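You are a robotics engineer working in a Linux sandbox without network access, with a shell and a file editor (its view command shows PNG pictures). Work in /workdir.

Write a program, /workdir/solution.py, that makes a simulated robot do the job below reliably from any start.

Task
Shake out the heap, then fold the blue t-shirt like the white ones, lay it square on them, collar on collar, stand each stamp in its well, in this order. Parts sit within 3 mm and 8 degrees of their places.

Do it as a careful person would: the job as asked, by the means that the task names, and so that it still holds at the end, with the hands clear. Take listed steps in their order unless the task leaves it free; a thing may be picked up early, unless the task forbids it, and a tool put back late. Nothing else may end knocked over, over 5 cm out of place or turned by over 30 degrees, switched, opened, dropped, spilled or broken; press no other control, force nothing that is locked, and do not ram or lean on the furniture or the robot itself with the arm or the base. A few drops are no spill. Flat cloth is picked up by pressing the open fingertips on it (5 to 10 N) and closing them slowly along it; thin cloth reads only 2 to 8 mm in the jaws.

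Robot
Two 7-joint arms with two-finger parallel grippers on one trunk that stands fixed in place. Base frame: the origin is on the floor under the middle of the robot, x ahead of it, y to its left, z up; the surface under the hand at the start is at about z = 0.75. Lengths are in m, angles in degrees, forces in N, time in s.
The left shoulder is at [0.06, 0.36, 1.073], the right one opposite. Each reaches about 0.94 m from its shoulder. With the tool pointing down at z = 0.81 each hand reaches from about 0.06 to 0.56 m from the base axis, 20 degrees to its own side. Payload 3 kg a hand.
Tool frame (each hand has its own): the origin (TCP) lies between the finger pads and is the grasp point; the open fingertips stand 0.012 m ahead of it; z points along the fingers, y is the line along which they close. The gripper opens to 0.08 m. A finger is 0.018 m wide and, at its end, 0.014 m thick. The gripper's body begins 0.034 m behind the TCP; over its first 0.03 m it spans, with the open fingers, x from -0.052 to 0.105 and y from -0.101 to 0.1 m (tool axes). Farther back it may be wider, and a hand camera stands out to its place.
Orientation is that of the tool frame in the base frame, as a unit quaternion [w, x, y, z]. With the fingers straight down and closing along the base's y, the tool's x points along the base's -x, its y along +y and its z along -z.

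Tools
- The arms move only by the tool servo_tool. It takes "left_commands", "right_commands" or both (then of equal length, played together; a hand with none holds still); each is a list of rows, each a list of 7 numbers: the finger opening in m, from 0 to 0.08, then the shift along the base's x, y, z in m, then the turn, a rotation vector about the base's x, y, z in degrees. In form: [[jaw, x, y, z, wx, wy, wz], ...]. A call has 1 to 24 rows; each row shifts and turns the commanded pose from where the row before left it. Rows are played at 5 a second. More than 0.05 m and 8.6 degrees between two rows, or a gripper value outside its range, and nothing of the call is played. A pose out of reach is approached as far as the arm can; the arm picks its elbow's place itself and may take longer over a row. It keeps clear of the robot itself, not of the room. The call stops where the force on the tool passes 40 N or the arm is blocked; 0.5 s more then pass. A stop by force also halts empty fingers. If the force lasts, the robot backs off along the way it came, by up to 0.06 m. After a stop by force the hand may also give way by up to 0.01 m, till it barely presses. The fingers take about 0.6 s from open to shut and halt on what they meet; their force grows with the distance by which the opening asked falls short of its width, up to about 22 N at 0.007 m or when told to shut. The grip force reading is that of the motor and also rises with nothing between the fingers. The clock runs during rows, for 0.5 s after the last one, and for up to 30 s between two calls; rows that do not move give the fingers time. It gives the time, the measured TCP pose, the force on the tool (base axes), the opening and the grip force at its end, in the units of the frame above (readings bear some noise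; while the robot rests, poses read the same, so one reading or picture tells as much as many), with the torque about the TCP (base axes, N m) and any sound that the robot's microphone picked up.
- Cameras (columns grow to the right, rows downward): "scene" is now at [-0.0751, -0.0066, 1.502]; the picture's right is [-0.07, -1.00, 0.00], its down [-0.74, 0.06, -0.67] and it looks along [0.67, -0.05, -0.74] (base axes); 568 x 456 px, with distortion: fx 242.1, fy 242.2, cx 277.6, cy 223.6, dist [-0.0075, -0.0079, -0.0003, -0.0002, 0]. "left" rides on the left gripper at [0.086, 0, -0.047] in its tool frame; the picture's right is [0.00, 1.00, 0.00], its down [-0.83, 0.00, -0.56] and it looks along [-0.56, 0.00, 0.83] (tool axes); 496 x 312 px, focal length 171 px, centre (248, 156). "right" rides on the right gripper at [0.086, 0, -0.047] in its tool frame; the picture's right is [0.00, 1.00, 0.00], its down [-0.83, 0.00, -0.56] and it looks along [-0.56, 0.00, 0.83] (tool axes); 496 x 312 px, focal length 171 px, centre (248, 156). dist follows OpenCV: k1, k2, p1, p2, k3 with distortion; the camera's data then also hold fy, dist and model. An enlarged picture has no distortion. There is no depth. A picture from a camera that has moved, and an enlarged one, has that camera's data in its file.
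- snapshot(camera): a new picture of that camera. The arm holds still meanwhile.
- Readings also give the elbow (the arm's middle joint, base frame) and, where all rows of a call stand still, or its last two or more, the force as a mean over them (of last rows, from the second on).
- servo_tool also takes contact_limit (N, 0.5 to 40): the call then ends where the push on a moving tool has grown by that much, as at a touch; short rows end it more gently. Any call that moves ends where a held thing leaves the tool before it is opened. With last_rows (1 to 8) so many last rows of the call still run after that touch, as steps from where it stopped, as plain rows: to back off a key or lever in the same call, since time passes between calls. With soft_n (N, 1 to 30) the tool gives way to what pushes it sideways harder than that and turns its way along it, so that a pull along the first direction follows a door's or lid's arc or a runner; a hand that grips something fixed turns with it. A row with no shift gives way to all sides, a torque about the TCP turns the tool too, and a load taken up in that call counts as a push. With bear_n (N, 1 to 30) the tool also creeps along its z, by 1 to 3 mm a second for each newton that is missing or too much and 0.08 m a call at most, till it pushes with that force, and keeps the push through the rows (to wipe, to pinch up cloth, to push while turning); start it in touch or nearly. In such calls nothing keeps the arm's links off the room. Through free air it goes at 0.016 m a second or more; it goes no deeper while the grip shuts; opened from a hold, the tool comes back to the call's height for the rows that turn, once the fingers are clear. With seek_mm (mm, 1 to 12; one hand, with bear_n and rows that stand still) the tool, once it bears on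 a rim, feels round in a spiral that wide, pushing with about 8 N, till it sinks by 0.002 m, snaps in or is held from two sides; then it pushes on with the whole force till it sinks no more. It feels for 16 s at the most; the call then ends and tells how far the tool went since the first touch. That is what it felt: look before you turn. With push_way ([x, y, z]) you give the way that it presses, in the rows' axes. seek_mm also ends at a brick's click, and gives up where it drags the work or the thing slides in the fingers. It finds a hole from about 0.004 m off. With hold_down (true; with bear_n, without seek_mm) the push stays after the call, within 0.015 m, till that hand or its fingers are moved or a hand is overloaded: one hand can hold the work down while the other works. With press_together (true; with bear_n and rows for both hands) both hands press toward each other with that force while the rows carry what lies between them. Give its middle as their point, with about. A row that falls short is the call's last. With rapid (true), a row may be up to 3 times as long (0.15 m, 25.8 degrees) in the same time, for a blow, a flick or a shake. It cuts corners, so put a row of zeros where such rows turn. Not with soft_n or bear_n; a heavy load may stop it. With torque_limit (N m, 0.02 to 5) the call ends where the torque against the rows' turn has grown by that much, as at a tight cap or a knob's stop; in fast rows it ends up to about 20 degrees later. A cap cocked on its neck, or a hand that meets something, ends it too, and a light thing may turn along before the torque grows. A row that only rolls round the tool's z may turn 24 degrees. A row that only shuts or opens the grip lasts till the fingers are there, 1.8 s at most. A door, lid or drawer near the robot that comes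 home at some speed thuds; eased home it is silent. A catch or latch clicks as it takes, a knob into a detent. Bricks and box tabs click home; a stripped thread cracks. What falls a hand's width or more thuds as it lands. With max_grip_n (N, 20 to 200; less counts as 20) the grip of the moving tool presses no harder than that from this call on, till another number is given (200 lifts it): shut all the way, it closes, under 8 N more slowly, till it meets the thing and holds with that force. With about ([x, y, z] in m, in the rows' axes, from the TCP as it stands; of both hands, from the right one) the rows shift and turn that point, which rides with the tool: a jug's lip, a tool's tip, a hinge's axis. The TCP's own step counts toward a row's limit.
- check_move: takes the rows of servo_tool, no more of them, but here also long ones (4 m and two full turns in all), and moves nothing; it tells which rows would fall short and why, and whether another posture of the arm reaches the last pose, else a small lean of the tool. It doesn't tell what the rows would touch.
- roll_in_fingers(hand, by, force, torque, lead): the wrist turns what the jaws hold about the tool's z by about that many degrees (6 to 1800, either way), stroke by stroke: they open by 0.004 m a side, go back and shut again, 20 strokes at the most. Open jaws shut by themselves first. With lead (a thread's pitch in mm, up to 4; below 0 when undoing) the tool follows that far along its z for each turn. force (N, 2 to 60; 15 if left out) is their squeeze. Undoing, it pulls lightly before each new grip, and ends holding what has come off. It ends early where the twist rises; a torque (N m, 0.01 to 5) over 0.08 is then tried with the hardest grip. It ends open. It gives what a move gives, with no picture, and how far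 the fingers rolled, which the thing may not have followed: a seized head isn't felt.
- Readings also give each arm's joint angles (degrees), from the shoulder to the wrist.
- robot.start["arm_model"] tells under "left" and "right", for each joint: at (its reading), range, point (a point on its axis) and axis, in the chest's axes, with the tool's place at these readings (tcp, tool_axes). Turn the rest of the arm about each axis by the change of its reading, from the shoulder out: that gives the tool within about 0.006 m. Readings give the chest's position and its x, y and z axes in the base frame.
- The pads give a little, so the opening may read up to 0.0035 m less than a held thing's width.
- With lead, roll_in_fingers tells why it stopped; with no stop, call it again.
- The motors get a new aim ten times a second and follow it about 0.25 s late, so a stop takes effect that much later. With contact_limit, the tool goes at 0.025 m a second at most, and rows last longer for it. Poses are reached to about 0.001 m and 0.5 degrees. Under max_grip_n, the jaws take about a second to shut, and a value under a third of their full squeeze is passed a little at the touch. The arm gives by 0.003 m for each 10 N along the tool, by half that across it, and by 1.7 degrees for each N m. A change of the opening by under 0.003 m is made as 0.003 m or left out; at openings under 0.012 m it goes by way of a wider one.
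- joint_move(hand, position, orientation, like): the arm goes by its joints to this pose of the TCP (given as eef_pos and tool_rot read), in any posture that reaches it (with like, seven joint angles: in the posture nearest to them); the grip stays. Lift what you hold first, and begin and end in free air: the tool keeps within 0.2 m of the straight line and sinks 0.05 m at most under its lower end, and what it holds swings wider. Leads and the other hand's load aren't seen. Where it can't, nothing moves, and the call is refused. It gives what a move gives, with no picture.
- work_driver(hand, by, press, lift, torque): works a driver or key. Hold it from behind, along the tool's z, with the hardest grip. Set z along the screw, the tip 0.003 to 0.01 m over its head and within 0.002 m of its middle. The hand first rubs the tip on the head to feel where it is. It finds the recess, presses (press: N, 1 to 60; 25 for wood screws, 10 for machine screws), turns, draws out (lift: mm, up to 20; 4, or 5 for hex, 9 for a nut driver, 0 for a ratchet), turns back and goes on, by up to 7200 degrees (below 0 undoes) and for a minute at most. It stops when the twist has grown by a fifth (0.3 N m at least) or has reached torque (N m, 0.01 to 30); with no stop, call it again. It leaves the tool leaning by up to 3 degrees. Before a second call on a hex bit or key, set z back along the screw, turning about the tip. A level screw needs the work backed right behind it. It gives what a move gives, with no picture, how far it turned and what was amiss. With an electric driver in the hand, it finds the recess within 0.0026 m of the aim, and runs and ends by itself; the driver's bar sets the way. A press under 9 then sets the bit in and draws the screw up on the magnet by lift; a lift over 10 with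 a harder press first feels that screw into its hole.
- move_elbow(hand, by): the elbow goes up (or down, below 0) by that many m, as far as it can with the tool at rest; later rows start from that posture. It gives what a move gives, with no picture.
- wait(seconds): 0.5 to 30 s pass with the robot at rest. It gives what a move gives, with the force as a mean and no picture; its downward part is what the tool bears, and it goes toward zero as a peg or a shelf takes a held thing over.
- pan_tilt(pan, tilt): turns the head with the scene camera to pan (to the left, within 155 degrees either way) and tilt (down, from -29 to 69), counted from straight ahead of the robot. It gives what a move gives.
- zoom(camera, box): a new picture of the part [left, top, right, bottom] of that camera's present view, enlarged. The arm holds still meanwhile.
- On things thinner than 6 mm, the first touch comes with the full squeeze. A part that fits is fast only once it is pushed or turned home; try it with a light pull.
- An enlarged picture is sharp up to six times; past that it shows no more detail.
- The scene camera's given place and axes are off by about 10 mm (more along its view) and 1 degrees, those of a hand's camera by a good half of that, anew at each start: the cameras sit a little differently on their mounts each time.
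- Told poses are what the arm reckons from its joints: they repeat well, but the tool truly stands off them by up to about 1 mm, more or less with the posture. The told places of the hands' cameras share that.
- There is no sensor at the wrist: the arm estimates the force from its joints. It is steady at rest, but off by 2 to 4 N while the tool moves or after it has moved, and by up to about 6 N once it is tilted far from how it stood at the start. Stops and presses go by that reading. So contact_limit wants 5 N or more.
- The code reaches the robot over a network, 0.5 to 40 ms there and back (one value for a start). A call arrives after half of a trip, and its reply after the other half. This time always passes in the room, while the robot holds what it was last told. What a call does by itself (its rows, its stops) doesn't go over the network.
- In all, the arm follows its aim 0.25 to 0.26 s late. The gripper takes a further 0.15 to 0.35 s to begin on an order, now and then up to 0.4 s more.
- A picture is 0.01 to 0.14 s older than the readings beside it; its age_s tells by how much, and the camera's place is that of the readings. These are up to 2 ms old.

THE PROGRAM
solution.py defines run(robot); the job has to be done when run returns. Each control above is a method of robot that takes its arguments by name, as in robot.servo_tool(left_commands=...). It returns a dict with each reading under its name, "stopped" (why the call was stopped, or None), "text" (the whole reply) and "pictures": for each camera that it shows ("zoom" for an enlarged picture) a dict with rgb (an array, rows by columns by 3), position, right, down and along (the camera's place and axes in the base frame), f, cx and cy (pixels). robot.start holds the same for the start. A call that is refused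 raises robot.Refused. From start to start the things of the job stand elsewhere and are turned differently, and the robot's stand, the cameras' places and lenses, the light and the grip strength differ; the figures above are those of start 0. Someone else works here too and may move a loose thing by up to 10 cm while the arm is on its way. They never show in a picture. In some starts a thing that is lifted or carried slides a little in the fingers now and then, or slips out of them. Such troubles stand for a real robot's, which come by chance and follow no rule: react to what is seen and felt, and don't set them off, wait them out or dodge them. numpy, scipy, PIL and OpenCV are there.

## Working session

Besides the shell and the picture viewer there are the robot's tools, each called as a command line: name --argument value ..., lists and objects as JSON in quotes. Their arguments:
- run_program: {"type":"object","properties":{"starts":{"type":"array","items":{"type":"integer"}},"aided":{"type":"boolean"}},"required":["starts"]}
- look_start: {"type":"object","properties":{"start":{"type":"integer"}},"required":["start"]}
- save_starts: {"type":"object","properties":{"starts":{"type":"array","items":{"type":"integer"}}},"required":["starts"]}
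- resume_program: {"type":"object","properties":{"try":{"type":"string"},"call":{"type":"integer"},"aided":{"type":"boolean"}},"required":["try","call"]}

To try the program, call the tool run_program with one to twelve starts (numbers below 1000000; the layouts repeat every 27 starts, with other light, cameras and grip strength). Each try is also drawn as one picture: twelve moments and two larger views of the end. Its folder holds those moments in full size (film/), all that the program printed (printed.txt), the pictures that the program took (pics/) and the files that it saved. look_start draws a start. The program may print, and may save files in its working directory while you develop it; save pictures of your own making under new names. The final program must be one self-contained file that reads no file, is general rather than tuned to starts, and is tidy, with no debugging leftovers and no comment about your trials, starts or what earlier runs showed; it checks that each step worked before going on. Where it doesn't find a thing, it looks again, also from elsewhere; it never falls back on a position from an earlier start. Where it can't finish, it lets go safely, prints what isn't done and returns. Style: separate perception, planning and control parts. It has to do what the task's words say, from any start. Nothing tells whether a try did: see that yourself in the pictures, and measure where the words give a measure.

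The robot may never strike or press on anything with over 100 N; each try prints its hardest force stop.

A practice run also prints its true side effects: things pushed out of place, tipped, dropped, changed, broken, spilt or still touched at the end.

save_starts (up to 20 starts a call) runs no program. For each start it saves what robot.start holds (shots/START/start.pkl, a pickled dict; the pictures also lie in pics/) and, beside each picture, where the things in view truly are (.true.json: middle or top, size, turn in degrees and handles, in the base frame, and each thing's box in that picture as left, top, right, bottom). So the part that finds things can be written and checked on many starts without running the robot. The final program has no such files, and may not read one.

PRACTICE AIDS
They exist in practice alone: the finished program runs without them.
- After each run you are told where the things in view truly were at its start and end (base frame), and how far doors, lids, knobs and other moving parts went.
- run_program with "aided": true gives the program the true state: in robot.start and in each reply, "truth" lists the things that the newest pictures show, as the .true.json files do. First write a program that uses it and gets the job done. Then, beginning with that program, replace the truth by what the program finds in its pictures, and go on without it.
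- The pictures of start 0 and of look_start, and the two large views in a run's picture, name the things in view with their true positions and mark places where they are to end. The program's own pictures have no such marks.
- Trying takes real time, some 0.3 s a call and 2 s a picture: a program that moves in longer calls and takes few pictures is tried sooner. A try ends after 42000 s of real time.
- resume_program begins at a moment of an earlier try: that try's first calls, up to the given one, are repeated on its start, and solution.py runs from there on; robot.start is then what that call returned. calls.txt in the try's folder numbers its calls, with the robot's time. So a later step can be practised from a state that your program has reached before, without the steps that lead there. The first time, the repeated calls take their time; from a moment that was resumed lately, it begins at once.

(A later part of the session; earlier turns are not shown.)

run_program --starts '[200,201,202,203,204,205,206,207,208,209,210,211]' --aided true

```text
start 200: the program ran to its end; ended at 322 s after 371 calls; force stops 0; side effects: none; picture: runs/028_start200/film.png
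truly, at the start (base frame, m): blue t-shirt middle [0.647, -0.22, 0.782], its own corners (two of the hem, then the upper outer ends) [[0.562, -0.235, 0.752], [0.638, -0.215, 0.751], [0.695, -0.318, 0.751], [0.59, -0.146, 0.751]], the middle of its top edge [0.736, -0.247, 0.752], 20% lying open; stamp holder middle [0.696, 0.126, 0.768], turned -90.0 degrees; round stamp middle [0.523, 0.05, 0.784], turned -172.0 degrees; square stamp middle [0.475, 0.2, 0.784], turned 33.0 degrees; triangular stamp middle [0.531, 0.113, 0.784], turned 49.0 degrees; hexagonal stamp middle [0.592, 0.103, 0.784], turned 102.0 degrees; oval stamp middle [0.535, 0.285, 0.762], turned -177.0 degrees; stamp board middle [0.626, 0.126, 0.754], turned -90.0 degrees; folded white t-shirt middle [0.609, -0.552, 0.781], turned -109.0 degrees; folded white t-shirt middle [0.604, -0.558, 0.76], turned -111.0 degrees
truly, at the end (base frame, m): blue t-shirt middle [0.647, -0.22, 0.782], its own corners (two of the hem, then the upper outer ends) [[0.562, -0.235, 0.752], [0.638, -0.215, 0.751], [0.695, -0.318, 0.751], [0.59, -0.146, 0.751]], the middle of its top edge [0.736, -0.247, 0.752], 20% lying open; stamp holder middle [0.696, 0.126, 0.768], turned -90.0 degrees; round stamp middle [0.722, 0.182, 0.792], turned -165.0 degrees; square stamp middle [0.721, 0.126, 0.792], turned 0.0 degrees; triangular stamp middle [0.715, 0.074, 0.792], turned 29.0 degrees; hexagonal stamp middle [0.67, 0.156, 0.792], turned 90.0 degrees; oval stamp middle [0.67, 0.097, 0.792], turned 90.0 degrees; folded white t-shirt middle [0.609, -0.552, 0.781], turned -109.0 degrees; folded white t-shirt middle [0.604, -0.558, 0.76], turned -111.0 degrees

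start 201: the program ran to its end; ended at 275 s after 317 calls; force stops 0; side effects: none; picture: runs/028_start201/film.png
truly, at the start (base frame, m): blue t-shirt middle [0.595, -0.238, 0.782], its own corners (two of the hem, then the upper outer ends) [[0.68, -0.223, 0.752], [0.604, -0.243, 0.751], [0.547, -0.14, 0.751], [0.652, -0.312, 0.751]], the middle of its top edge [0.506, -0.211, 0.752], 20% lying open; stamp holder middle [0.646, 0.126, 0.768], turned -90.0 degrees; round stamp middle [0.55, 0.196, 0.784], turned -159.0 degrees; square stamp middle [0.519, 0.033, 0.784], turned 150.0 degrees; triangular stamp middle [0.465, 0.124, 0.784], turned -115.0 degrees; hexagonal stamp middle [0.551, 0.098, 0.784], turned 40.0 degrees; oval stamp middle [0.464, -0.029, 0.762], turned 5.0 degrees; stamp board middle [0.576, 0.126, 0.754], turned -90.0 degrees; folded white t-shirt middle [0.56, -0.548, 0.781], turned -82.0 degrees
truly, at the end (base frame, m): blue t-shirt middle [0.595, -0.238, 0.782], its own corners (two of the hem, then the upper outer ends) [[0.68, -0.223, 0.752], [0.604, -0.243, 0.751], [0.547, -0.14, 0.751], [0.652, -0.312, 0.751]], the middle of its top edge [0.506, -0.211, 0.752], 20% lying open; stamp holder middle [0.646, 0.126, 0.768], turned -90.0 degrees; round stamp middle [0.671, 0.182, 0.792], turned -163.0 degrees; square stamp middle [0.671, 0.126, 0.792], turned -180.0 degrees; triangular stamp middle [0.671, 0.07, 0.792], turned -90.0 degrees; hexagonal stamp middle [0.62, 0.155, 0.792], turned 30.0 degrees; oval stamp middle [0.62, 0.097, 0.792], turned 89.0 degrees; folded white t-shirt middle [0.56, -0.548, 0.781], turned -82.0 degrees; folded white t-shirt middle [0.562, -0.551, 0.76], turned -84.0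 degrees

start 202: the program ran to its end; ended at 230 s after 275 calls; force stops 0; side effects: none; picture: runs/028_start202/film.png
truly, at the start (base frame, m): blue t-shirt middle [0.597, -0.17, 0.782], its own corners (two of the hem, then the upper outer ends) [[0.512, -0.185, 0.752], [0.588, -0.165, 0.751], [0.645, -0.268, 0.751], [0.54, -0.096, 0.751]], the middle of its top edge [0.686, -0.197, 0.752], 20% lying open; stamp holder middle [0.646, 0.176, 0.768], turned -90.0 degrees; round stamp middle [0.495, 0.256, 0.784], turned -160.0 degrees; square stamp middle [0.551, 0.222, 0.784], turned -104.0 degrees; triangular stamp middle [0.465, 0.174, 0.784], turned -115.0 degrees; hexagonal stamp middle [0.537, 0.124, 0.784], turned 21.0 degrees; oval stamp middle [0.412, 0.284, 0.775], turned -100.0 degrees; stamp board middle [0.576, 0.176, 0.754], turned -90.0 degrees
truly, at the end (base frame, m): blue t-shirt middle [0.597, -0.17, 0.782], its own corners (two of the hem, then the upper outer ends) [[0.512, -0.185, 0.752], [0.588, -0.165, 0.751], [0.645, -0.268, 0.751], [0.54, -0.096, 0.751]], the middle of its top edge [0.686, -0.197, 0.752], 20% lying open; stamp holder middle [0.646, 0.176, 0.768], turned -90.0 degrees; round stamp middle [0.671, 0.232, 0.792], turned -166.0 degrees; square stamp middle [0.671, 0.176, 0.792], turned -90.0 degrees; triangular stamp middle [0.672, 0.12, 0.792], turned -91.0 degrees; hexagonal stamp middle [0.62, 0.205, 0.792], turned 30.0 degrees; oval stamp middle [0.62, 0.147, 0.792], turned -91.0 degrees; folded white t-shirt middle [0.572, -0.559, 0.781], turned -62.0 degrees; folded white t-shirt middle [0.574, -0.571, 0.76], turned -64.0 degrees

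start 203: the program ran to its end; ended at 313 s after 367 calls; force stops 0; side effects: none; picture: runs/028_start203/film.png
truly, at the start (base frame, m): blue t-shirt middle [0.695, -0.238, 0.782], its own corners (two of the hem, then the upper outer ends) [[0.78, -0.224, 0.752], [0.704, -0.243, 0.751], [0.647, -0.14, 0.751], [0.752, -0.312, 0.751]], the middle of its top edge [0.605, -0.211, 0.752], 20% lying open; stamp holder middle [0.746, 0.126, 0.768], turned -90.0 degrees; round stamp middle [0.542, 0.042, 0.784], turned -37.0 degrees; square stamp middle [0.657, 0.196, 0.784], turned -7.0 degrees; triangular stamp middle [0.655, -0.026, 0.767], turned 10.0 degrees; hexagonal stamp middle [0.565, 0.21, 0.784], turned 27.0 degrees; oval stamp middle [0.479, 0.12, 0.761], turned 121.0 degrees; stamp board middle [0.676, 0.126, 0.754], turned -90.0 degrees; folded white t-shirt middle [0.714, -0.523, 0.781], turned -61.0 degrees; folded white t-shirt middle [0.716, -0.534, 0.76], turned -63.0 degrees
truly, at the end (base frame, m): blue t-shirt middle [0.695, -0.238, 0.782], its own corners (two of the hem, then the upper outer ends) [[0.78, -0.224, 0.752], [0.704, -0.243, 0.751], [0.647, -0.14, 0.751], [0.752, -0.312, 0.751]], the middle of its top edge [0.605, -0.211, 0.752], 20% lying open; stamp holder middle [0.746, 0.126, 0.768], turned -90.0 degrees; round stamp middle [0.771, 0.182, 0.792], turned -30.0 degrees; square stamp middle [0.771, 0.125, 0.792], turned 0.0 degrees; triangular stamp middle [0.765, 0.065, 0.792], turned 150.0 degrees; hexagonal stamp middle [0.72, 0.155, 0.792], turned 30.0 degrees; oval stamp middle [0.721, 0.097, 0.792], turned 90.0 degrees; folded white t-shirt middle [0.714, -0.523, 0.781], turned -61.0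 degrees; folded white t-shirt middle [0.716, -0.534, 0.76], turned -63.0 degrees

start 204: the program ran to its end; ended at 248 s after 292 calls; force stops 0; side effects: none; picture: runs/028_start204/film.png
truly, at the start (base frame, m): blue t-shirt middle [0.547, -0.12, 0.782], its own corners (two of the hem, then the upper outer ends) [[0.462, -0.135, 0.752], [0.538, -0.115, 0.751], [0.595, -0.218, 0.751], [0.49, -0.046, 0.751]], the middle of its top edge [0.636, -0.147, 0.752], 20% lying open; stamp holder middle [0.596, 0.226, 0.768], turned -90.0 degrees; round stamp middle [0.408, 0.164, 0.784], turned -90.0 degrees; square stamp middle [0.492, 0.298, 0.784], turned 147.0 degrees; triangular stamp middle [0.415, 0.224, 0.784], turned -115.0 degrees; hexagonal stamp middle [0.46, 0.137, 0.784], turned -173.0 degrees; oval stamp middle [0.481, 0.203, 0.784], turned -92.0 degrees; stamp board middle [0.526, 0.226, 0.754], turned -90.0 degrees; folded white t-shirt middle [0.571, -0.413, 0.781], turned -112.0 degrees; folded white t-shirt middle [0.565, -0.416, 0.76], turned -115.0 degrees
truly, at the end (base frame, m): blue t-shirt middle [0.547, -0.12, 0.782], its own corners (two of the hem, then the upper outer ends) [[0.462, -0.135, 0.752], [0.538, -0.115, 0.751], [0.595, -0.218, 0.751], [0.49, -0.046, 0.751]], the middle of its top edge [0.636, -0.147, 0.752], 20% lying open; stamp holder middle [0.596, 0.226, 0.768], turned -90.0 degrees; round stamp middle [0.621, 0.282, 0.792], turned -91.0 degrees; square stamp middle [0.62, 0.226, 0.792], turned 180.0 degrees; triangular stamp middle [0.621, 0.169, 0.792], turned -89.0 degrees; hexagonal stamp middle [0.57, 0.254, 0.792], turned -150.0 degrees; oval stamp middle [0.569, 0.196,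 0.792], turned -89.0 degrees; folded white t-shirt middle [0.571, -0.413, 0.781], turned -112.0 degrees; folded white t-shirt middle [0.565, -0.416, 0.76], turned -115.0 degrees

start 205: the program ran to its end; ended at 454 s after 586 calls; force stops 0; side effects: none; picture: runs/028_start205/film.png
truly, at the start (base frame, m): blue t-shirt middle [0.695, -0.088, 0.782], its own corners (two of the hem, then the upper outer ends) [[0.78, -0.073, 0.752], [0.704, -0.093, 0.751], [0.647, 0.01, 0.751], [0.752, -0.162, 0.751]], the middle of its top edge [0.606, -0.061, 0.752], 20% lying open; stamp holder middle [0.659, 0.39, 0.766], turned 90.0 degrees; round stamp middle [0.538, 0.184, 0.784], turned 92.0 degrees; square stamp middle [0.609, 0.272, 0.784], turned 3.0 degrees; triangular stamp middle [0.502, 0.306, 0.775], turned 88.0 degrees; hexagonal stamp middle [0.56, 0.367, 0.784], turned 76.0 degrees; oval stamp middle [0.671, 0.149, 0.762], turned -121.0 degrees; stamp board middle [0.676, 0.276, 0.754], turned -90.0 degrees
truly, at the end (base frame, m): blue t-shirt middle [0.695, -0.088, 0.782], its own corners (two of the hem, then the upper outer ends) [[0.78, -0.073, 0.752], [0.704, -0.093, 0.751], [0.647, 0.01, 0.751], [0.752, -0.162, 0.751]], the middle of its top edge [0.606, -0.061, 0.752], 20% lying open; stamp holder middle [0.66, 0.39, 0.766], turned 90.0 degrees; round stamp middle [0.636, 0.336, 0.796], turned 105.0 degrees; square stamp middle [0.635, 0.392, 0.791], turned 0.0 degrees; triangular stamp middle [0.634, 0.447, 0.786], turned 90.0 degrees; hexagonal stamp middle [0.686, 0.363, 0.793], turned 90.0 degrees; oval stamp middle [0.922, 0.281, 0.776], turned 42.0 degrees; folded white t-shirt middle [0.68, -0.457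, 0.781], turned -62.0 degrees; folded white t-shirt middle [0.682, -0.468, 0.76], turned -64.0 degrees
Not done: standing the stamps in their wells (still outside: yellow).

start 206: the program ran to its end; ended at 278 s after 319 calls; force stops 0; side effects: none; picture: runs/028_start206/film.png
truly, at the start (base frame, m): blue t-shirt middle [0.545, -0.238, 0.782], its own corners (two of the hem, then the upper outer ends) [[0.63, -0.224, 0.752], [0.554, -0.243, 0.751], [0.497, -0.14, 0.751], [0.602, -0.312, 0.751]], the middle of its top edge [0.455, -0.211, 0.752], 20% lying open; stamp holder middle [0.596, 0.126, 0.768], turned -90.0 degrees; round stamp middle [0.474, 0.217, 0.784], turned 178.0 degrees; square stamp middle [0.527, -0.025, 0.763], turned -163.0 degrees; triangular stamp middle [0.375, 0.131, 0.784], turned -135.0 degrees; hexagonal stamp middle [0.398, 0.283, 0.764], turned -154.0 degrees; oval stamp middle [0.412, -0.008, 0.762], turned 134.0 degrees; stamp board middle [0.526, 0.126, 0.754], turned -90.0 degrees; folded white t-shirt middle [0.531, -0.509, 0.781], turned -69.0 degrees; folded white t-shirt middle [0.533, -0.516, 0.76], turned -71.0 degrees
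truly, at the end (base frame, m): blue t-shirt middle [0.545, -0.238, 0.782], its own corners (two of the hem, then the upper outer ends) [[0.63, -0.224, 0.752], [0.554, -0.243, 0.751], [0.497, -0.14, 0.751], [0.602, -0.312, 0.751]], the middle of its top edge [0.455, -0.211, 0.752], 20% lying open; stamp holder middle [0.596, 0.126, 0.768], turned -90.0 degrees; round stamp middle [0.621, 0.182, 0.792], turned -179.0 degrees; square stamp middle [0.621, 0.126, 0.792], turned 180.0 degrees; triangular stamp middle [0.614, 0.066, 0.792], turned 150.0 degrees; hexagonal stamp middle [0.57, 0.154, 0.792], turned 150.0 degrees; oval stamp middle [0.57, 0.097, 0.792], turned 90.0 degrees; folded white t-shirt middle [0.531, -0.509, 0.781], turned -69.0 degrees; folded white t-shirt middle [0.533, -0.516, 0.76], turned -71.0 degrees

start 207: the program ran to its end; ended at 283 s after 323 calls; force stops 0; side effects: none; picture: runs/028_start207/film.png
truly, at the start (base frame, m): blue t-shirt middle [0.595, -0.238, 0.782], its own corners (two of the hem, then the upper outer ends) [[0.68, -0.223, 0.752], [0.604, -0.243, 0.751], [0.547, -0.14, 0.751], [0.652, -0.312, 0.751]], the middle of its top edge [0.506, -0.211, 0.752], 20% lying open; stamp holder middle [0.646, 0.126, 0.768], turned -90.0 degrees; round stamp middle [0.425, 0.203, 0.784], turned -20.0 degrees; square stamp middle [0.534, 0.158, 0.784], turned -70.0 degrees; triangular stamp middle [0.465, 0.124, 0.784], turned -115.0 degrees; hexagonal stamp middle [0.531, 0.051, 0.784], turned 106.0 degrees; oval stamp middle [0.547, 0.28, 0.762], turned -18.0 degrees; stamp board middle [0.576, 0.126, 0.754], turned -90.0 degrees; folded white t-shirt middle [0.596, -0.564, 0.781], turned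 -81.0 degrees; folded white t-shirt middle [0.598, -0.566, 0.76], turned -84.0 degrees
truly, at the end (base frame, m): blue t-shirt middle [0.595, -0.238, 0.782], its own corners (two of the hem, then the upper outer ends) [[0.68, -0.223, 0.752], [0.604, -0.243, 0.751], [0.547, -0.14, 0.751], [0.652, -0.312, 0.751]], the middle of its top edge [0.506, -0.211, 0.752], 20% lying open; stamp holder middle [0.646, 0.126, 0.768], turned -90.0 degrees; round stamp middle [0.671, 0.182, 0.792], turned -28.0 degrees; square stamp middle [0.671, 0.126, 0.792], turned -90.0 degrees; triangular stamp middle [0.671, 0.07, 0.792], turned -90.0 degrees; hexagonal stamp middle [0.62, 0.155, 0.792], turned 90.0 degrees; oval stamp middle [0.62, 0.097, 0.792], turned -90.0 degrees; folded white t-shirt middle [0.596, -0.564, 0.781], turned -81.0 degrees; folded white t-shirt middle [0.598, -0.566, 0.76], turned -84.0 degrees

start 208: the program ran to its end; ended at 243 s after 289 calls; force stops 0; side effects: none; picture: runs/028_start208/film.png
truly, at the start (base frame, m): blue t-shirt middle [0.597, -0.22, 0.782], its own corners (two of the hem, then the upper outer ends) [[0.512, -0.235, 0.752], [0.588, -0.215, 0.751], [0.645, -0.318, 0.751], [0.54, -0.146, 0.751]], the middle of its top edge [0.686, -0.247, 0.752], 20% lying open; stamp holder middle [0.646, 0.126, 0.768], turned -90.0 degrees; round stamp middle [0.438, 0.106, 0.784], turned 152.0 degrees; square stamp middle [0.551, 0.109, 0.784], turned 68.0 degrees; triangular stamp middle [0.475, 0.208, 0.784], turned -155.0 degrees; hexagonal stamp middle [0.403, 0.026, 0.779], turned 152.0 degrees; oval stamp middle [0.409, 0.239, 0.775], turned -123.0 degrees; stamp board middle [0.576, 0.126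, 0.754], turned -90.0 degrees
truly, at the end (base frame, m): blue t-shirt middle [0.597, -0.22, 0.782], its own corners (two of the hem, then the upper outer ends) [[0.512, -0.235, 0.752], [0.588, -0.215, 0.751], [0.645, -0.318, 0.751], [0.54, -0.146, 0.751]], the middle of its top edge [0.686, -0.247, 0.752], 20% lying open; stamp holder middle [0.646, 0.126, 0.768], turned -90.0 degrees; round stamp middle [0.671, 0.182, 0.792], turned 149.0 degrees; square stamp middle [0.671, 0.126, 0.792], turned 90.0 degrees; triangular stamp middle [0.664, 0.066, 0.792], turned 149.0 degrees; hexagonal stamp middle [0.62, 0.155, 0.792], turned 150.0 degrees; oval stamp middle [0.619, 0.097, 0.792], turned -91.0 degrees; folded white t-shirt middle [0.548, -0.564, 0.781], turned -68.0 degrees; folded white t-shirt middle [0.55, -0.571, 0.76], turned -71.0 degrees

start 209: the program ran to its end; ended at 250 s after 304 calls; force stops 0; side effects: none; picture: runs/028_start209/film.png
truly, at the start (base frame, m): blue t-shirt middle [0.695, -0.138, 0.782], its own corners (two of the hem, then the upper outer ends) [[0.78, -0.124, 0.752], [0.704, -0.143, 0.751], [0.647, -0.04, 0.751], [0.752, -0.212, 0.751]], the middle of its top edge [0.606, -0.111, 0.752], 20% lying open; stamp holder middle [0.746, 0.226, 0.768], turned -90.0 degrees; round stamp middle [0.639, 0.231, 0.784], turned -114.0 degrees; square stamp middle [0.628, 0.314, 0.784], turned 23.0 degrees; triangular stamp middle [0.565, 0.224, 0.784], turned -115.0 degrees; hexagonal stamp middle [0.624, 0.15, 0.784], turned 23.0 degrees; oval stamp middle [0.564, 0.29, 0.784], turned -30.0 degrees; folded white t-shirt middle [0.67, -0.424, 0.781], turned -66.0 degrees; stamp board middle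 [0.676, 0.226, 0.754], turned -90.0 degrees; folded white t-shirt middle [0.672, -0.433, 0.76], turned -69.0 degrees
truly, at the end (base frame, m): blue t-shirt middle [0.695, -0.138, 0.782], its own corners (two of the hem, then the upper outer ends) [[0.78, -0.124, 0.752], [0.704, -0.143, 0.751], [0.647, -0.04, 0.751], [0.752, -0.212, 0.751]], the middle of its top edge [0.606, -0.111, 0.752], 20% lying open; stamp holder middle [0.746, 0.226, 0.768], turned -90.0 degrees; round stamp middle [0.771, 0.282, 0.792], turned -120.0 degrees; square stamp middle [0.771, 0.226, 0.792], turned 0.0 degrees; triangular stamp middle [0.772, 0.17, 0.792], turned -90.0 degrees; hexagonal stamp middle [0.72, 0.255, 0.792], turned 30.0 degrees; oval stamp middle [0.72, 0.197, 0.792], turned -90.0 degrees; folded white t-shirt middle [0.67, -0.424, 0.781], turned -66.0 degrees; folded white t-shirt middle [0.672, -0.433, 0.76], turned -69.0 degrees

start 210: the program ran to its end; ended at 319 s after 349 calls; force stops 0; side effects: none; picture: runs/028_start210/film.png
truly, at the start (base frame, m): blue t-shirt middle [0.495, -0.238, 0.782], its own corners (two of the hem, then the upper outer ends) [[0.58, -0.224, 0.752], [0.504, -0.243, 0.751], [0.447, -0.14, 0.751], [0.552, -0.312, 0.751]], the middle of its top edge [0.405, -0.211, 0.752], 20% lying open; stamp holder middle [0.546, 0.126, 0.768], turned -90.0 degrees; round stamp middle [0.336, 0.01, 0.779], turned 37.0 degrees; square stamp middle [0.432, 0.192, 0.784], turned 88.0 degrees; triangular stamp middle [0.347, 0.086, 0.784], turned 8.0 degrees; hexagonal stamp middle [0.413, 0.014, 0.78], turned 141.0 degrees; oval stamp middle [0.411, 0.118, 0.784], turned 151.0 degrees; stamp board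 middle [0.476, 0.126, 0.754], turned -90.0 degrees
truly, at the end (base frame, m): blue t-shirt middle [0.495, -0.238, 0.782], its own corners (two of the hem, then the upper outer ends) [[0.58, -0.224, 0.752], [0.504, -0.243, 0.751], [0.447, -0.14, 0.751], [0.552, -0.312, 0.751]], the middle of its top edge [0.405, -0.211, 0.752], 20% lying open; stamp holder middle [0.546, 0.125, 0.768], turned -90.0 degrees; round stamp middle [0.571, 0.181, 0.792], turned -136.0 degrees; square stamp middle [0.571, 0.125, 0.792], turned 90.0 degrees; triangular stamp middle [0.564, 0.073, 0.792], turned 30.0 degrees; hexagonal stamp middle [0.52, 0.155, 0.792], turned 150.0 degrees; oval stamp middle [0.52, 0.097, 0.792], turned 90.0 degrees; folded white t-shirt middle [0.472, -0.611, 0.781], turned -71.0 degrees; folded white t-shirt middle [0.474, -0.616, 0.76], turned -74.0 degrees

start 211: the program ran to its end; ended at 290 s after 333 calls; force stops 0; side effects: none; picture: runs/028_start211/film.png
truly, at the start (base frame, m): blue t-shirt middle [0.595, -0.188, 0.782], its own corners (two of the hem, then the upper outer ends) [[0.68, -0.173, 0.752], [0.604, -0.193, 0.751], [0.547, -0.09, 0.751], [0.652, -0.262, 0.751]], the middle of its top edge [0.506, -0.161, 0.752], 20% lying open; stamp holder middle [0.646, 0.176, 0.768], turned -90.0 degrees; round stamp middle [0.466, 0.162, 0.784], turned -59.0 degrees; square stamp middle [0.534, 0.208, 0.784], turned -70.0 degrees; triangular stamp middle [0.529, 0.063, 0.78], turned -175.0 degrees; hexagonal stamp middle [0.532, 0.14, 0.784], turned -75.0 degrees; oval stamp middle [0.464, 0.24, 0.784], turned -30.0 degrees; stamp board middle [0.576, 0.176, 0.754], turned -90.0 degrees
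truly, at the end (base frame, m): blue t-shirt middle [0.595, -0.188, 0.782], its own corners (two of the hem, then the upper outer ends) [[0.68, -0.173, 0.752], [0.604, -0.193, 0.751], [0.547, -0.09, 0.751], [0.652, -0.262, 0.751]], the middle of its top edge [0.506, -0.161, 0.752], 20% lying open; stamp holder middle [0.646, 0.177, 0.768], turned -90.0 degrees; round stamp middle [0.672, 0.233, 0.792], turned -61.0 degrees; square stamp middle [0.671, 0.177, 0.792], turned -91.0 degrees; triangular stamp middle [0.664, 0.126, 0.792], turned 30.0 degrees; hexagonal stamp middle [0.62, 0.207, 0.792], turned -90.0 degrees; oval stamp middle [0.62, 0.149, 0.792], turned -91.0 degrees; folded white t-shirt middle [0.566, -0.503, 0.781], turned -81.0 degrees; folded white t-shirt middle [0.568, -0.505, 0.76], turned -83.0 degrees
```

```bash
cd /workdir; ls runs | tail -15; cut -c1-220 runs/028_start205/log.txt | head -60; ls runs/028_start205
```

```text
027_start48
027_start53
027_start60
028_start200
028_start201
028_start202
028_start203
028_start204
028_start205
028_start206
028_start207
028_start208
028_start209
028_start210
028_start211
13/20 mount right 5 [ 1.7  1.7 -9.1] [ 0.09 -0.37 -0.19] [ 0.6795 -0.4562  0.789 ] [ 0.6 -1.7 28.4] 0.79
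28/41 mount left 5 [-0.4 -4.3 -1.5] [-0.08 -0.01 -0.3 ] [0.659  0.3911 0.7761] [   0.3   -7.5 -179.7] 0.41
28/41    unwind left [   5.   10.   -7.  138. -116.    8.  -52.] [0.56 0.32 0.89]
33/46    swing left None [  70.   13.  -51.  149.   59.  -13. -204.] 0.0004
36/51 edge 0.4660000000000003 board 0.18114826233783982 0.5200000000000004
43/60   inspect red [0.5391 0.1857 0.7607] 0 0.97 p17 true err [1.1 1.6 2.2] tilt 0
46/66   inspect green [0.61   0.2737 0.7606] 0 0.98 p19 true err [1.1 1.6 2.1] tilt 0
49/71   inspect orange [0.508  0.3071 0.7521] 1 0.84 p21 true err [6.  0.7 2.6] tilt 0
52/77   inspect purple [0.5611 0.3686 0.7609] 1 0.95 p23 true err [1.3 1.4 2.4] tilt 0
57/85   inspect yellow [0.6502 0.1639 0.7646] 95 0.97 p25 true err [0.8 1.6 0.3] tilt 96
60/91   take red grasp [90.  0.  0.] put [94.  0.  0.] [0.806 0.426 0.792]
64/95     over 1.0 [-0.1  0.4 -0.5]
70/104     carried 0.859 0.0192 21.8
76/111    elbow left 0.076 l [0.806, 0.427, 0.861] w=0.0364 F=[-0.8, 0.1, -1.3] q=[9, 52, -21, 73, 20, 58, -100] | r [0.67, -0.6, 1.059] w=0.0801 F=[-0.2, 1.1, -1.8] q=[-25, 19, 4, 94, -1, 66, -171]
79/116   inspect red [0.8057 0.4263 0.7505] 0 0.87 p29 true err [ 0.6  0.2 -0. ] tilt 0
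81/120   take green grasp [150. -15.  -0.] put [147. -15.  -0.] [0.876 0.426 0.792]
84/123     over 1.0 [-1.6  0.3 -0.5]
90/132     carried 0.839 0.0192 22.1
99/145   inspect green [0.8755 0.4277 0.7517] 0 0.89 p33 true err [0.3 0.6 1.2] tilt 0
101/150   take orange grasp [90.  1.  0.] put [93.  0.  0.] [0.546 0.451 0.792]
104/152     over 0.88 [ 0.   0.6 -0.7]
109/159     carried 0.829 0.0196 21.7
116/170   inspect orange [0.5455 0.451  0.7512] 1 0.94 p37 true err [5.8 0.8 0.7] tilt 0
118/172 FORCED
118/173    check: left hand would fall short: row 10, 11 (row 10: the arm is stretched; short by 0.025 m and 0.0 degrees; no clear posture reaches the last pose from here; it does with the tool turned by [0.0, -30.0, 0
118/173    check: left hand would fall short: row 7, 8, 9 (row 7: the arm is stretched; short by 0.015 m and 5.0 degrees; no clear posture reaches the last pose from here; it does with the tool turned by [0.0, -30.0, 0
118/174    check: left hand would fall short: row 7, 8, 9 (row 7: the arm is stretched; short by 0.015 m and 7.0 degrees; no clear posture reaches the last pose from here; it does with the tool turned by [0.0, -30.0, 0
118/174    check: left hand would fall short: row 8, 9, 10 (row 8: joint 7 at its end (1 is at the shoulder); short by 0.005 m and 4.0 degrees; no clear posture reaches the last pose from here; it does with the tool tu
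118/175    check: left hand would fall short: row 7, 8, 9 (row 7: joint 7 at its end (1 is at the shoulder); short by 0.01 m and 6.0 degrees; no clear posture reaches the last pose from here; it does with the tool turn
118/175    check: left hand would fall short: row 9, 10, 11 (row 9: the arm is stretched; short by 0.014 m and 5.0 degrees; no clear posture reaches the last pose from here; it does with the tool turned by [0.0, -30.0,
118/176    check: left hand would fall short: row 7, 8, 9 (row 7: joint 7 at its end (1 is at the shoulder); short by 0.006 m and 3.0 degrees; no clear posture reaches the last pose from here; it does with the tool tur
118/176    check: left hand would fall short: row 8, 9, 10 (row 8: joint 7 at its end (1 is at the shoulder); short by 0.007 m and 4.0 degrees; no clear posture reaches the last pose from here; it does with the tool tu
118/177    check: left hand would fall short: row 6, 7, 8 (row 6: the arm is stretched; short by 0.027 m and 7.0 degrees; no clear posture reaches the last pose from here)
118/177    check: left hand would fall short: row 8, 9, 10 (row 8: the arm is stretched; short by 0.028 m and 8.0 degrees; no clear posture reaches the last pose from here)
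118/177    check: left hand would fall short: row 6, 7, 8 (row 6: the arm is stretched; short by 0.029 m and 7.0 degrees; no clear posture reaches the last pose from here; it does with the tool turned by [0.0, -30.0, 0
118/178    check: left hand would fall short: row 8, 9, 10 (row 8: the arm is stretched; short by 0.029 m and 7.0 degrees; no clear posture reaches the last pose from here)
118/178    check: left hand would fall short: row 9, 10, 11 (row 9: the arm is stretched; short by 0.015 m and 6.0 degrees; no clear posture reaches the last pose from here; it does with the tool turned by [0.0, -30.0,
118/179    check: left hand would fall short: row 11 (row 11: the arm is stretched; short by 0.024 m and 0.0 degrees; no clear posture reaches the last pose from here; it does with the tool turned by [0.0, -30.0, 0.0] 
118/179 TROUBLE the yellow stamp cannot be reached
123/187   inspect yellow [0.65   0.1636 0.7648] 95 0.93 p40 true err [0.7 1.4 0.5] tilt 96
126/191   take yellow grasp [-31. -16.   0.] put [33. 60.  0.] [0.872 0.359 0.795]
129/195     over 0.97 [-0.  -0.9 -0.1]
135/204     carried 0.829 0.0196 22.3
137/206    !! 0 6 0.004 stopped in row 6 (left hand): the arm was blocked (forearm on something outside) left joints allow a turn about the tool's z of: [150.0, -270.0] the left forearm leant on something, up to 45 N har
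141/212    elbow left 0.074 l [0.875, 0.357, 0.858] w=0.0357 F=[-0.4, 1.2, 0.7] q=[38, 69, -54, 83, -43, 1, -74] | r [0.67, -0.599, 1.059] w=0.0801 F=[-0.4, 0.3, 0.3] q=[-25, 19, 4, 94, -2, 66, -171]
144/218   inspect yellow [0.8633 0.3378 0.7631] 82 0.97 p44 true err [0.3 0.3 0.6] tilt 82
147/222   take yellow grasp [51. 37.  0.] put [154. -36.   0.] [0.872 0.303 0.795]
149/224     over 1.0 [-0.4 -0.2  0.3]
155/234     carried 0.829 0.0199 22.5
164/247   inspect yellow [0.884  0.3075 0.7362] 4 0.0 p48 true err [ 10.2   1.9 -14.4] tilt 0
168/253   inspect yellow [0.8726 0.3049 0.7507] 0 0.94 p50 true err [ 0.6 -0.2  0.2] tilt 0
177/263   tip right [0.644 0.002 0.75 ] -88 corner 2 at 8
180/267 PILE [ 1.3  0.3 11. ] 0.5
185/274   holder [0.6608 0.3908 0.7764] [  -0.4   -7.7 -179.6] 0.97
189/279   inspect red [0.8052 0.4259 0.751 ] 0 0.93 p58 true err [ 0.3 -0.2  0.5] tilt 0
189/281   take red grasp [15. -0.  0.] put [23. -2. -4.] [0.636 0.338 0.822]
192/284     over 0.97 [ 0.6  0.  -0.6]
198/291     carried 0.846 0.0196 21.8
198/292     in hand 0.85 [ 1.1   0.2  -0.25] [-1.4  0.5  1.6]
198/292     holder 0.98 [ 0.64  0.41 -0.03] [-0.2  0.1  0.1]
calls.txt
film
film.png
log.txt
p001_search.pkl
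p001_search.png
p002_measure_mount.pkl
p002_measure_mount.png
p003_measure_mount.pkl
p003_measure_mount.png
p004_measure_mount.pkl
p004_measure_mount.png
p005_measure_mount.pkl
p005_measure_mount.png
p006_measure_mount.pkl
p006_measure_mount.png
p007_search.pkl
p007_search.png
p008_measure_mount.pkl
p008_measure_mount.png
p009_measure_mount.pkl
p009_measure_mount.png
p010_measure_mount.pkl
p010_measure_mount.png
p011_measure_mount.pkl
p011_measure_mount.png
p012_measure_mount.pkl
p012_measure_mount.png
p013_survey.pkl
p013_survey.png
p014_clear_the_way.pkl
p014_clear_the_way.png
p015_clear_the_way.pkl
p015_clear_the_way.png
p016_inspect_stamp.pkl
p016_inspect_stamp.png
p017_inspect_stamp.pkl
p017_inspect_stamp.png
p018_inspect_stamp.pkl
p018_inspect_stamp.png
p019_inspect_stamp.pkl
p019_inspect_stamp.png
p020_inspect_stamp.pkl
p020_inspect_stamp.png
p021_inspect_stamp.pkl
p021_inspect_stamp.png
p022_inspect_stamp.pkl
p022_inspect_stamp.png
p023_inspect_stamp.pkl
p023_inspect_stamp.png
p024_inspect_stamp.pkl
p024_inspect_stamp.png
p025_inspect_stamp.pkl
p025_inspect_stamp.png
p026_stand_aside.pkl
p026_stand_aside.png
p027_take.pkl
p027_take.png
p028_inspect_stamp.pkl
p028_inspect_stamp.png
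p029_inspect_stamp.pkl
p029_inspect_stamp.png
p030_stand_aside.pkl
p030_stand_aside.png
p031_take.pkl
p031_take.png
p032_inspect_stamp.pkl
p032_inspect_stamp.png
p033_inspect_stamp.pkl
p033_inspect_stamp.png
p034_stand_aside.pkl
p034_stand_aside.png
p035_take.pkl
p035_take.png
p036_inspect_stamp.pkl
p036_inspect_stamp.png
p037_inspect_stamp.pkl
p037_inspect_stamp.png
p038_stand_aside.pkl
p038_stand_aside.png
p039_inspect_stamp.pkl
p039_inspect_stamp.png
p040_inspect_stamp.pkl
p040_inspect_stamp.png
p041_stand_aside.pkl
p041_stand_aside.png
p042_take.pkl
p042_take.png
p043_inspect_stamp.pkl
p043_inspect_stamp.png
p044_inspect_stamp.pkl
p044_inspect_stamp.png
p045_stand_aside.pkl
p045_stand_aside.png
p046_take.pkl
p046_take.png
p047_inspect_stamp.pkl
p047_inspect_stamp.png
p048_inspect_stamp.pkl
p048_inspect_stamp.png
p049_inspect_stamp.pkl
p049_inspect_stamp.png
p050_inspect_stamp.pkl
p050_inspect_stamp.png
p051_pick_up.pkl
p051_pick_up.png
p052_pick_up.pkl
p052_pick_up.png
p053_pick_up.pkl
p053_pick_up.png
p054_find_pile.pkl
p054_find_pile.png
p055_check_holder.pkl
p055_check_holder.png
p056_check_holder.pkl
p056_check_holder.png
p057_inspect_stamp.pkl
p057_inspect_stamp.png
p058_inspect_stamp.pkl
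p058_inspect_stamp.png
p059_take.pkl
p059_take.png
p060_in_hand.pkl
p060_in_hand.png
p061_insert.pkl
p061_insert.png
p062_in_hand.pkl
p062_in_hand.png
p063_insert.pkl
p063_insert.png
p064_check_holder.pkl
p064_check_holder.png
p065_check_holder.pkl
p065_check_holder.png
p066_inspect_stamp.pkl
p066_inspect_stamp.png
p067_inspect_stamp.pkl
p067_inspect_stamp.png
p068_take.pkl
p068_take.png
p069_in_hand.pkl
p069_in_hand.png
p070_insert.pkl
p070_insert.png
p071_in_hand.pkl
p071_in_hand.png
p072_insert.pkl
p072_insert.png
p073_check_holder.pkl
p073_check_holder.png
p074_check_holder.pkl
p074_check_holder.png
p075_inspect_stamp.pkl
p075_inspect_stamp.png
p076_inspect_stamp.pkl
p076_inspect_stamp.png
p077_take.pkl
p077_take.png
p078_in_hand.pkl
p078_in_hand.png
p079_insert.pkl
p079_insert.png
p080_in_hand.pkl
p080_in_hand.png
p081_insert.pkl
p081_insert.png
p082_check_holder.pkl
p082_check_holder.png
p083_check_holder.pkl
p083_check_holder.png
p084_inspect_stamp.pkl
p084_inspect_stamp.png
p085_inspect_stamp.pkl
p085_inspect_stamp.png
p086_take.pkl
p086_take.png
p087_in_hand.pkl
p087_in_hand.png
p088_insert.pkl
p088_insert.png
p089_in_hand.pkl
p089_in_hand.png
p090_insert.pkl
p090_insert.png
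p091_check_holder.pkl
p091_check_holder.png
p092_check_holder.pkl
p092_check_holder.png
p093_inspect_stamp.pkl
p093_inspect_stamp.png
p094_inspect_stamp.pkl
p094_inspect_stamp.png
p095_take.pkl
p095_take.png
p096_in_hand.pkl
p096_in_hand.png
p097_insert.pkl
p097_insert.png
p098_in_hand.pkl
p098_in_hand.png
p099_insert.pkl
p099_insert.png
p100_in_hand.pkl
p100_in_hand.png
p101_insert.pkl
p101_insert.png
p102_in_hand.pkl
p102_in_hand.png
p103_insert.pkl
p103_insert.png
p104_in_hand.pkl
p104_in_hand.png
p105_insert.pkl
p105_insert.png
p106_check_holder.pkl
p106_check_holder.png
p107_check_holder.pkl
p107_check_holder.png
p108_inspect_stamp.pkl
p108_inspect_stamp.png
p109_inspect_stamp.pkl
p109_inspect_stamp.png
p110_take.pkl
p110_take.png
p111_in_hand.pkl
p111_in_hand.png
p112_insert.pkl
p112_insert.png
p113_in_hand.pkl
p113_in_hand.png
p114_insert.pkl
p114_insert.png
p115_in_hand.pkl
p115_in_hand.png
p116_insert.pkl
p116_insert.png
p117_in_hand.pkl
p117_in_hand.png
p118_insert.pkl
p118_insert.png
p119_in_hand.pkl
p119_in_hand.png
p120_insert.pkl
p120_insert.png
p121_check_holder.pkl
p121_check_holder.png
p122_check_holder.pkl
p122_check_holder.png
p123_inspect_stamp.pkl
p123_inspect_stamp.png
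p124_inspect_stamp.pkl
p124_inspect_stamp.png
p125_take.pkl
p125_take.png
p126_in_hand.pkl
p126_in_hand.png
p127_insert.pkl
p127_insert.png
p128_in_hand.pkl
p128_in_hand.png
p129_insert.pkl
p129_insert.png
p130_in_hand.pkl
p130_in_hand.png
p131_insert.pkl
p131_insert.png
p132_in_hand.pkl
p132_in_hand.png
p133_insert.pkl
p133_insert.png
p134_in_hand.pkl
p134_in_hand.png
p135_insert.pkl
p135_insert.png
p136_check_holder.pkl
p136_check_holder.png
p137_check_holder.pkl
p137_check_holder.png
p138_inspect_stamp.pkl
p138_inspect_stamp.png
p139_inspect_stamp.pkl
p139_inspect_stamp.png
p140_take.pkl
p140_take.png
p141_in_hand.pkl
p141_in_hand.png
p142_insert.pkl
p142_insert.png
p143_in_hand.pkl
p143_in_hand.png
p144_insert.pkl
p144_insert.png
p145_in_hand.pkl
p145_in_hand.png
p146_insert.pkl
p146_insert.png
p147_in_hand.pkl
p147_in_hand.png
p148_insert.pkl
p148_insert.png
p149_in_hand.pkl
p149_in_hand.png
p150_insert.pkl
p150_insert.png
p151_check_holder.pkl
p151_check_holder.png
p152_check_holder.pkl
p152_check_holder.png
p153_inspect_stamp.pkl
p153_inspect_stamp.png
p154_inspect_stamp.pkl
p154_inspect_stamp.png
p155_take.pkl
p155_take.png
p156_check_holder.pkl
p156_check_holder.png
p157_check_holder.pkl
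p157_check_holder.png
p158_inspect_stamp.pkl
p158_inspect_stamp.png
p159_inspect_stamp.pkl
p159_inspect_stamp.png
p160_inspect_stamp.pkl
p160_inspect_stamp.png
p161_inspect_stamp.pkl
p161_inspect_stamp.png
pics
printed.txt
solution.py
```

```bash
cd /workdir; grep "FORCED\|HEMMED\|blocked\|TROUBLE\|CRASH\|PILE\|tip" runs/028_start*/log.txt | cut -c1-200 | head -60; wc -l src/*.py
```

```text
runs/028_start200/log.txt:112/165   tip right [ 0.698 -0.311  0.75 ] 90 corner 2 at 8
runs/028_start200/log.txt:116/169 PILE [ 0.6 -0.8 11. ] 0.3
runs/028_start200/log.txt:208/313 FORCED
runs/028_start201/log.txt:108/163 FORCED
runs/028_start201/log.txt:134/204   tip right [ 0.544 -0.149  0.75 ] -87 corner 2 at 10
runs/028_start201/log.txt:139/209 PILE [ 1.1 -1.  11. ] 0.1
runs/028_start202/log.txt:119/171   tip right [ 0.649 -0.26   0.75 ] 90 corner 2 at 9
runs/028_start202/log.txt:122/176 PILE [ 1.   0.6 11. ] 0.3
runs/028_start203/log.txt:75/110 FORCED
runs/028_start203/log.txt:120/174   tip right [ 0.646 -0.148  0.75 ] -88 corner 2 at 8
runs/028_start203/log.txt:125/180 PILE [ 2.  -1.3 11. ] 0.4
runs/028_start204/log.txt:127/194   tip right [ 0.598 -0.211  0.75 ] 88 corner 2 at 8
runs/028_start204/log.txt:132/200 PILE [ 1.3 -0.3 11. ] -0.0
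runs/028_start205/log.txt:118/172 FORCED
runs/028_start205/log.txt:118/179 TROUBLE the yellow stamp cannot be reached
runs/028_start205/log.txt:137/206    !! 0 6 0.004 stopped in row 6 (left hand): the arm was blocked (forearm on something outside) left joints allow a turn about the tool's z of: [150.0, -270.0] the l
runs/028_start205/log.txt:177/263   tip right [0.644 0.002 0.75 ] -88 corner 2 at 8
runs/028_start205/log.txt:180/267 PILE [ 1.3  0.3 11. ] 0.5
runs/028_start205/log.txt:440/727 TROUBLE the yellow stamp cannot be reached
runs/028_start205/log.txt:447/748 TROUBLE the yellow stamp cannot be reached
runs/028_start206/log.txt:71/106 FORCED
runs/028_start206/log.txt:116/172   tip right [ 0.495 -0.149  0.75 ] -86 corner 2 at 9
runs/028_start206/log.txt:119/176 PILE [ 1.6 -0.6 11. ] 0.3
runs/028_start207/log.txt:119/173   tip right [ 0.544 -0.148  0.75 ] -86 corner 2 at 8
runs/028_start207/log.txt:123/178 PILE [ 1.4  0.2 11. ] -0.1
runs/028_start207/log.txt:226/337 FORCED
runs/028_start208/log.txt:117/177   tip right [ 0.648 -0.31   0.75 ] 89 corner 2 at 9
runs/028_start208/log.txt:120/181 PILE [ 0.9  0.7 11. ] -0.1
runs/028_start209/log.txt:116/168   tip right [ 0.645 -0.048  0.75 ] -88 corner 2 at 8
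runs/028_start209/log.txt:121/174 PILE [ 1.6 -0.2 11. ] -0.4
runs/028_start210/log.txt:103/150 TROUBLE a hand could not follow its path
runs/028_start210/log.txt:112/162 FORCED
runs/028_start210/log.txt:138/202 TROUBLE a hand could not follow its path
runs/028_start210/log.txt:173/248   tip right [ 0.443 -0.149  0.75 ] -87 corner 2 at 10
runs/028_start210/log.txt:177/252 PILE [ 1.4 -0.2 11. ] -0.2
runs/028_start211/log.txt:116/175 TROUBLE a hand could not follow its path
runs/028_start211/log.txt:123/186 FORCED
runs/028_start211/log.txt:148/223   tip right [ 0.545 -0.098  0.75 ] -89 corner 2 at 8
runs/028_start211/log.txt:153/229 PILE [ 1.8 -0.2 11. ] 0.6
    84 src/a_geom.py
   115 src/b_view.py
    83 src/c1_edges.py
   248 src/c2_stamps.py
    60 src/c3_table.py
   153 src/c4_shirt.py
   140 src/d1_reach.py
    96 src/d2_stamp_plan.py
   266 src/d3_shirt_plan.py
   202 src/e1_arms.py
   129 src/e2_survey.py
   152 src/e3_stamps.py
   402 src/e4_shirt.py
    34 src/f_main.py
  2164 total
```

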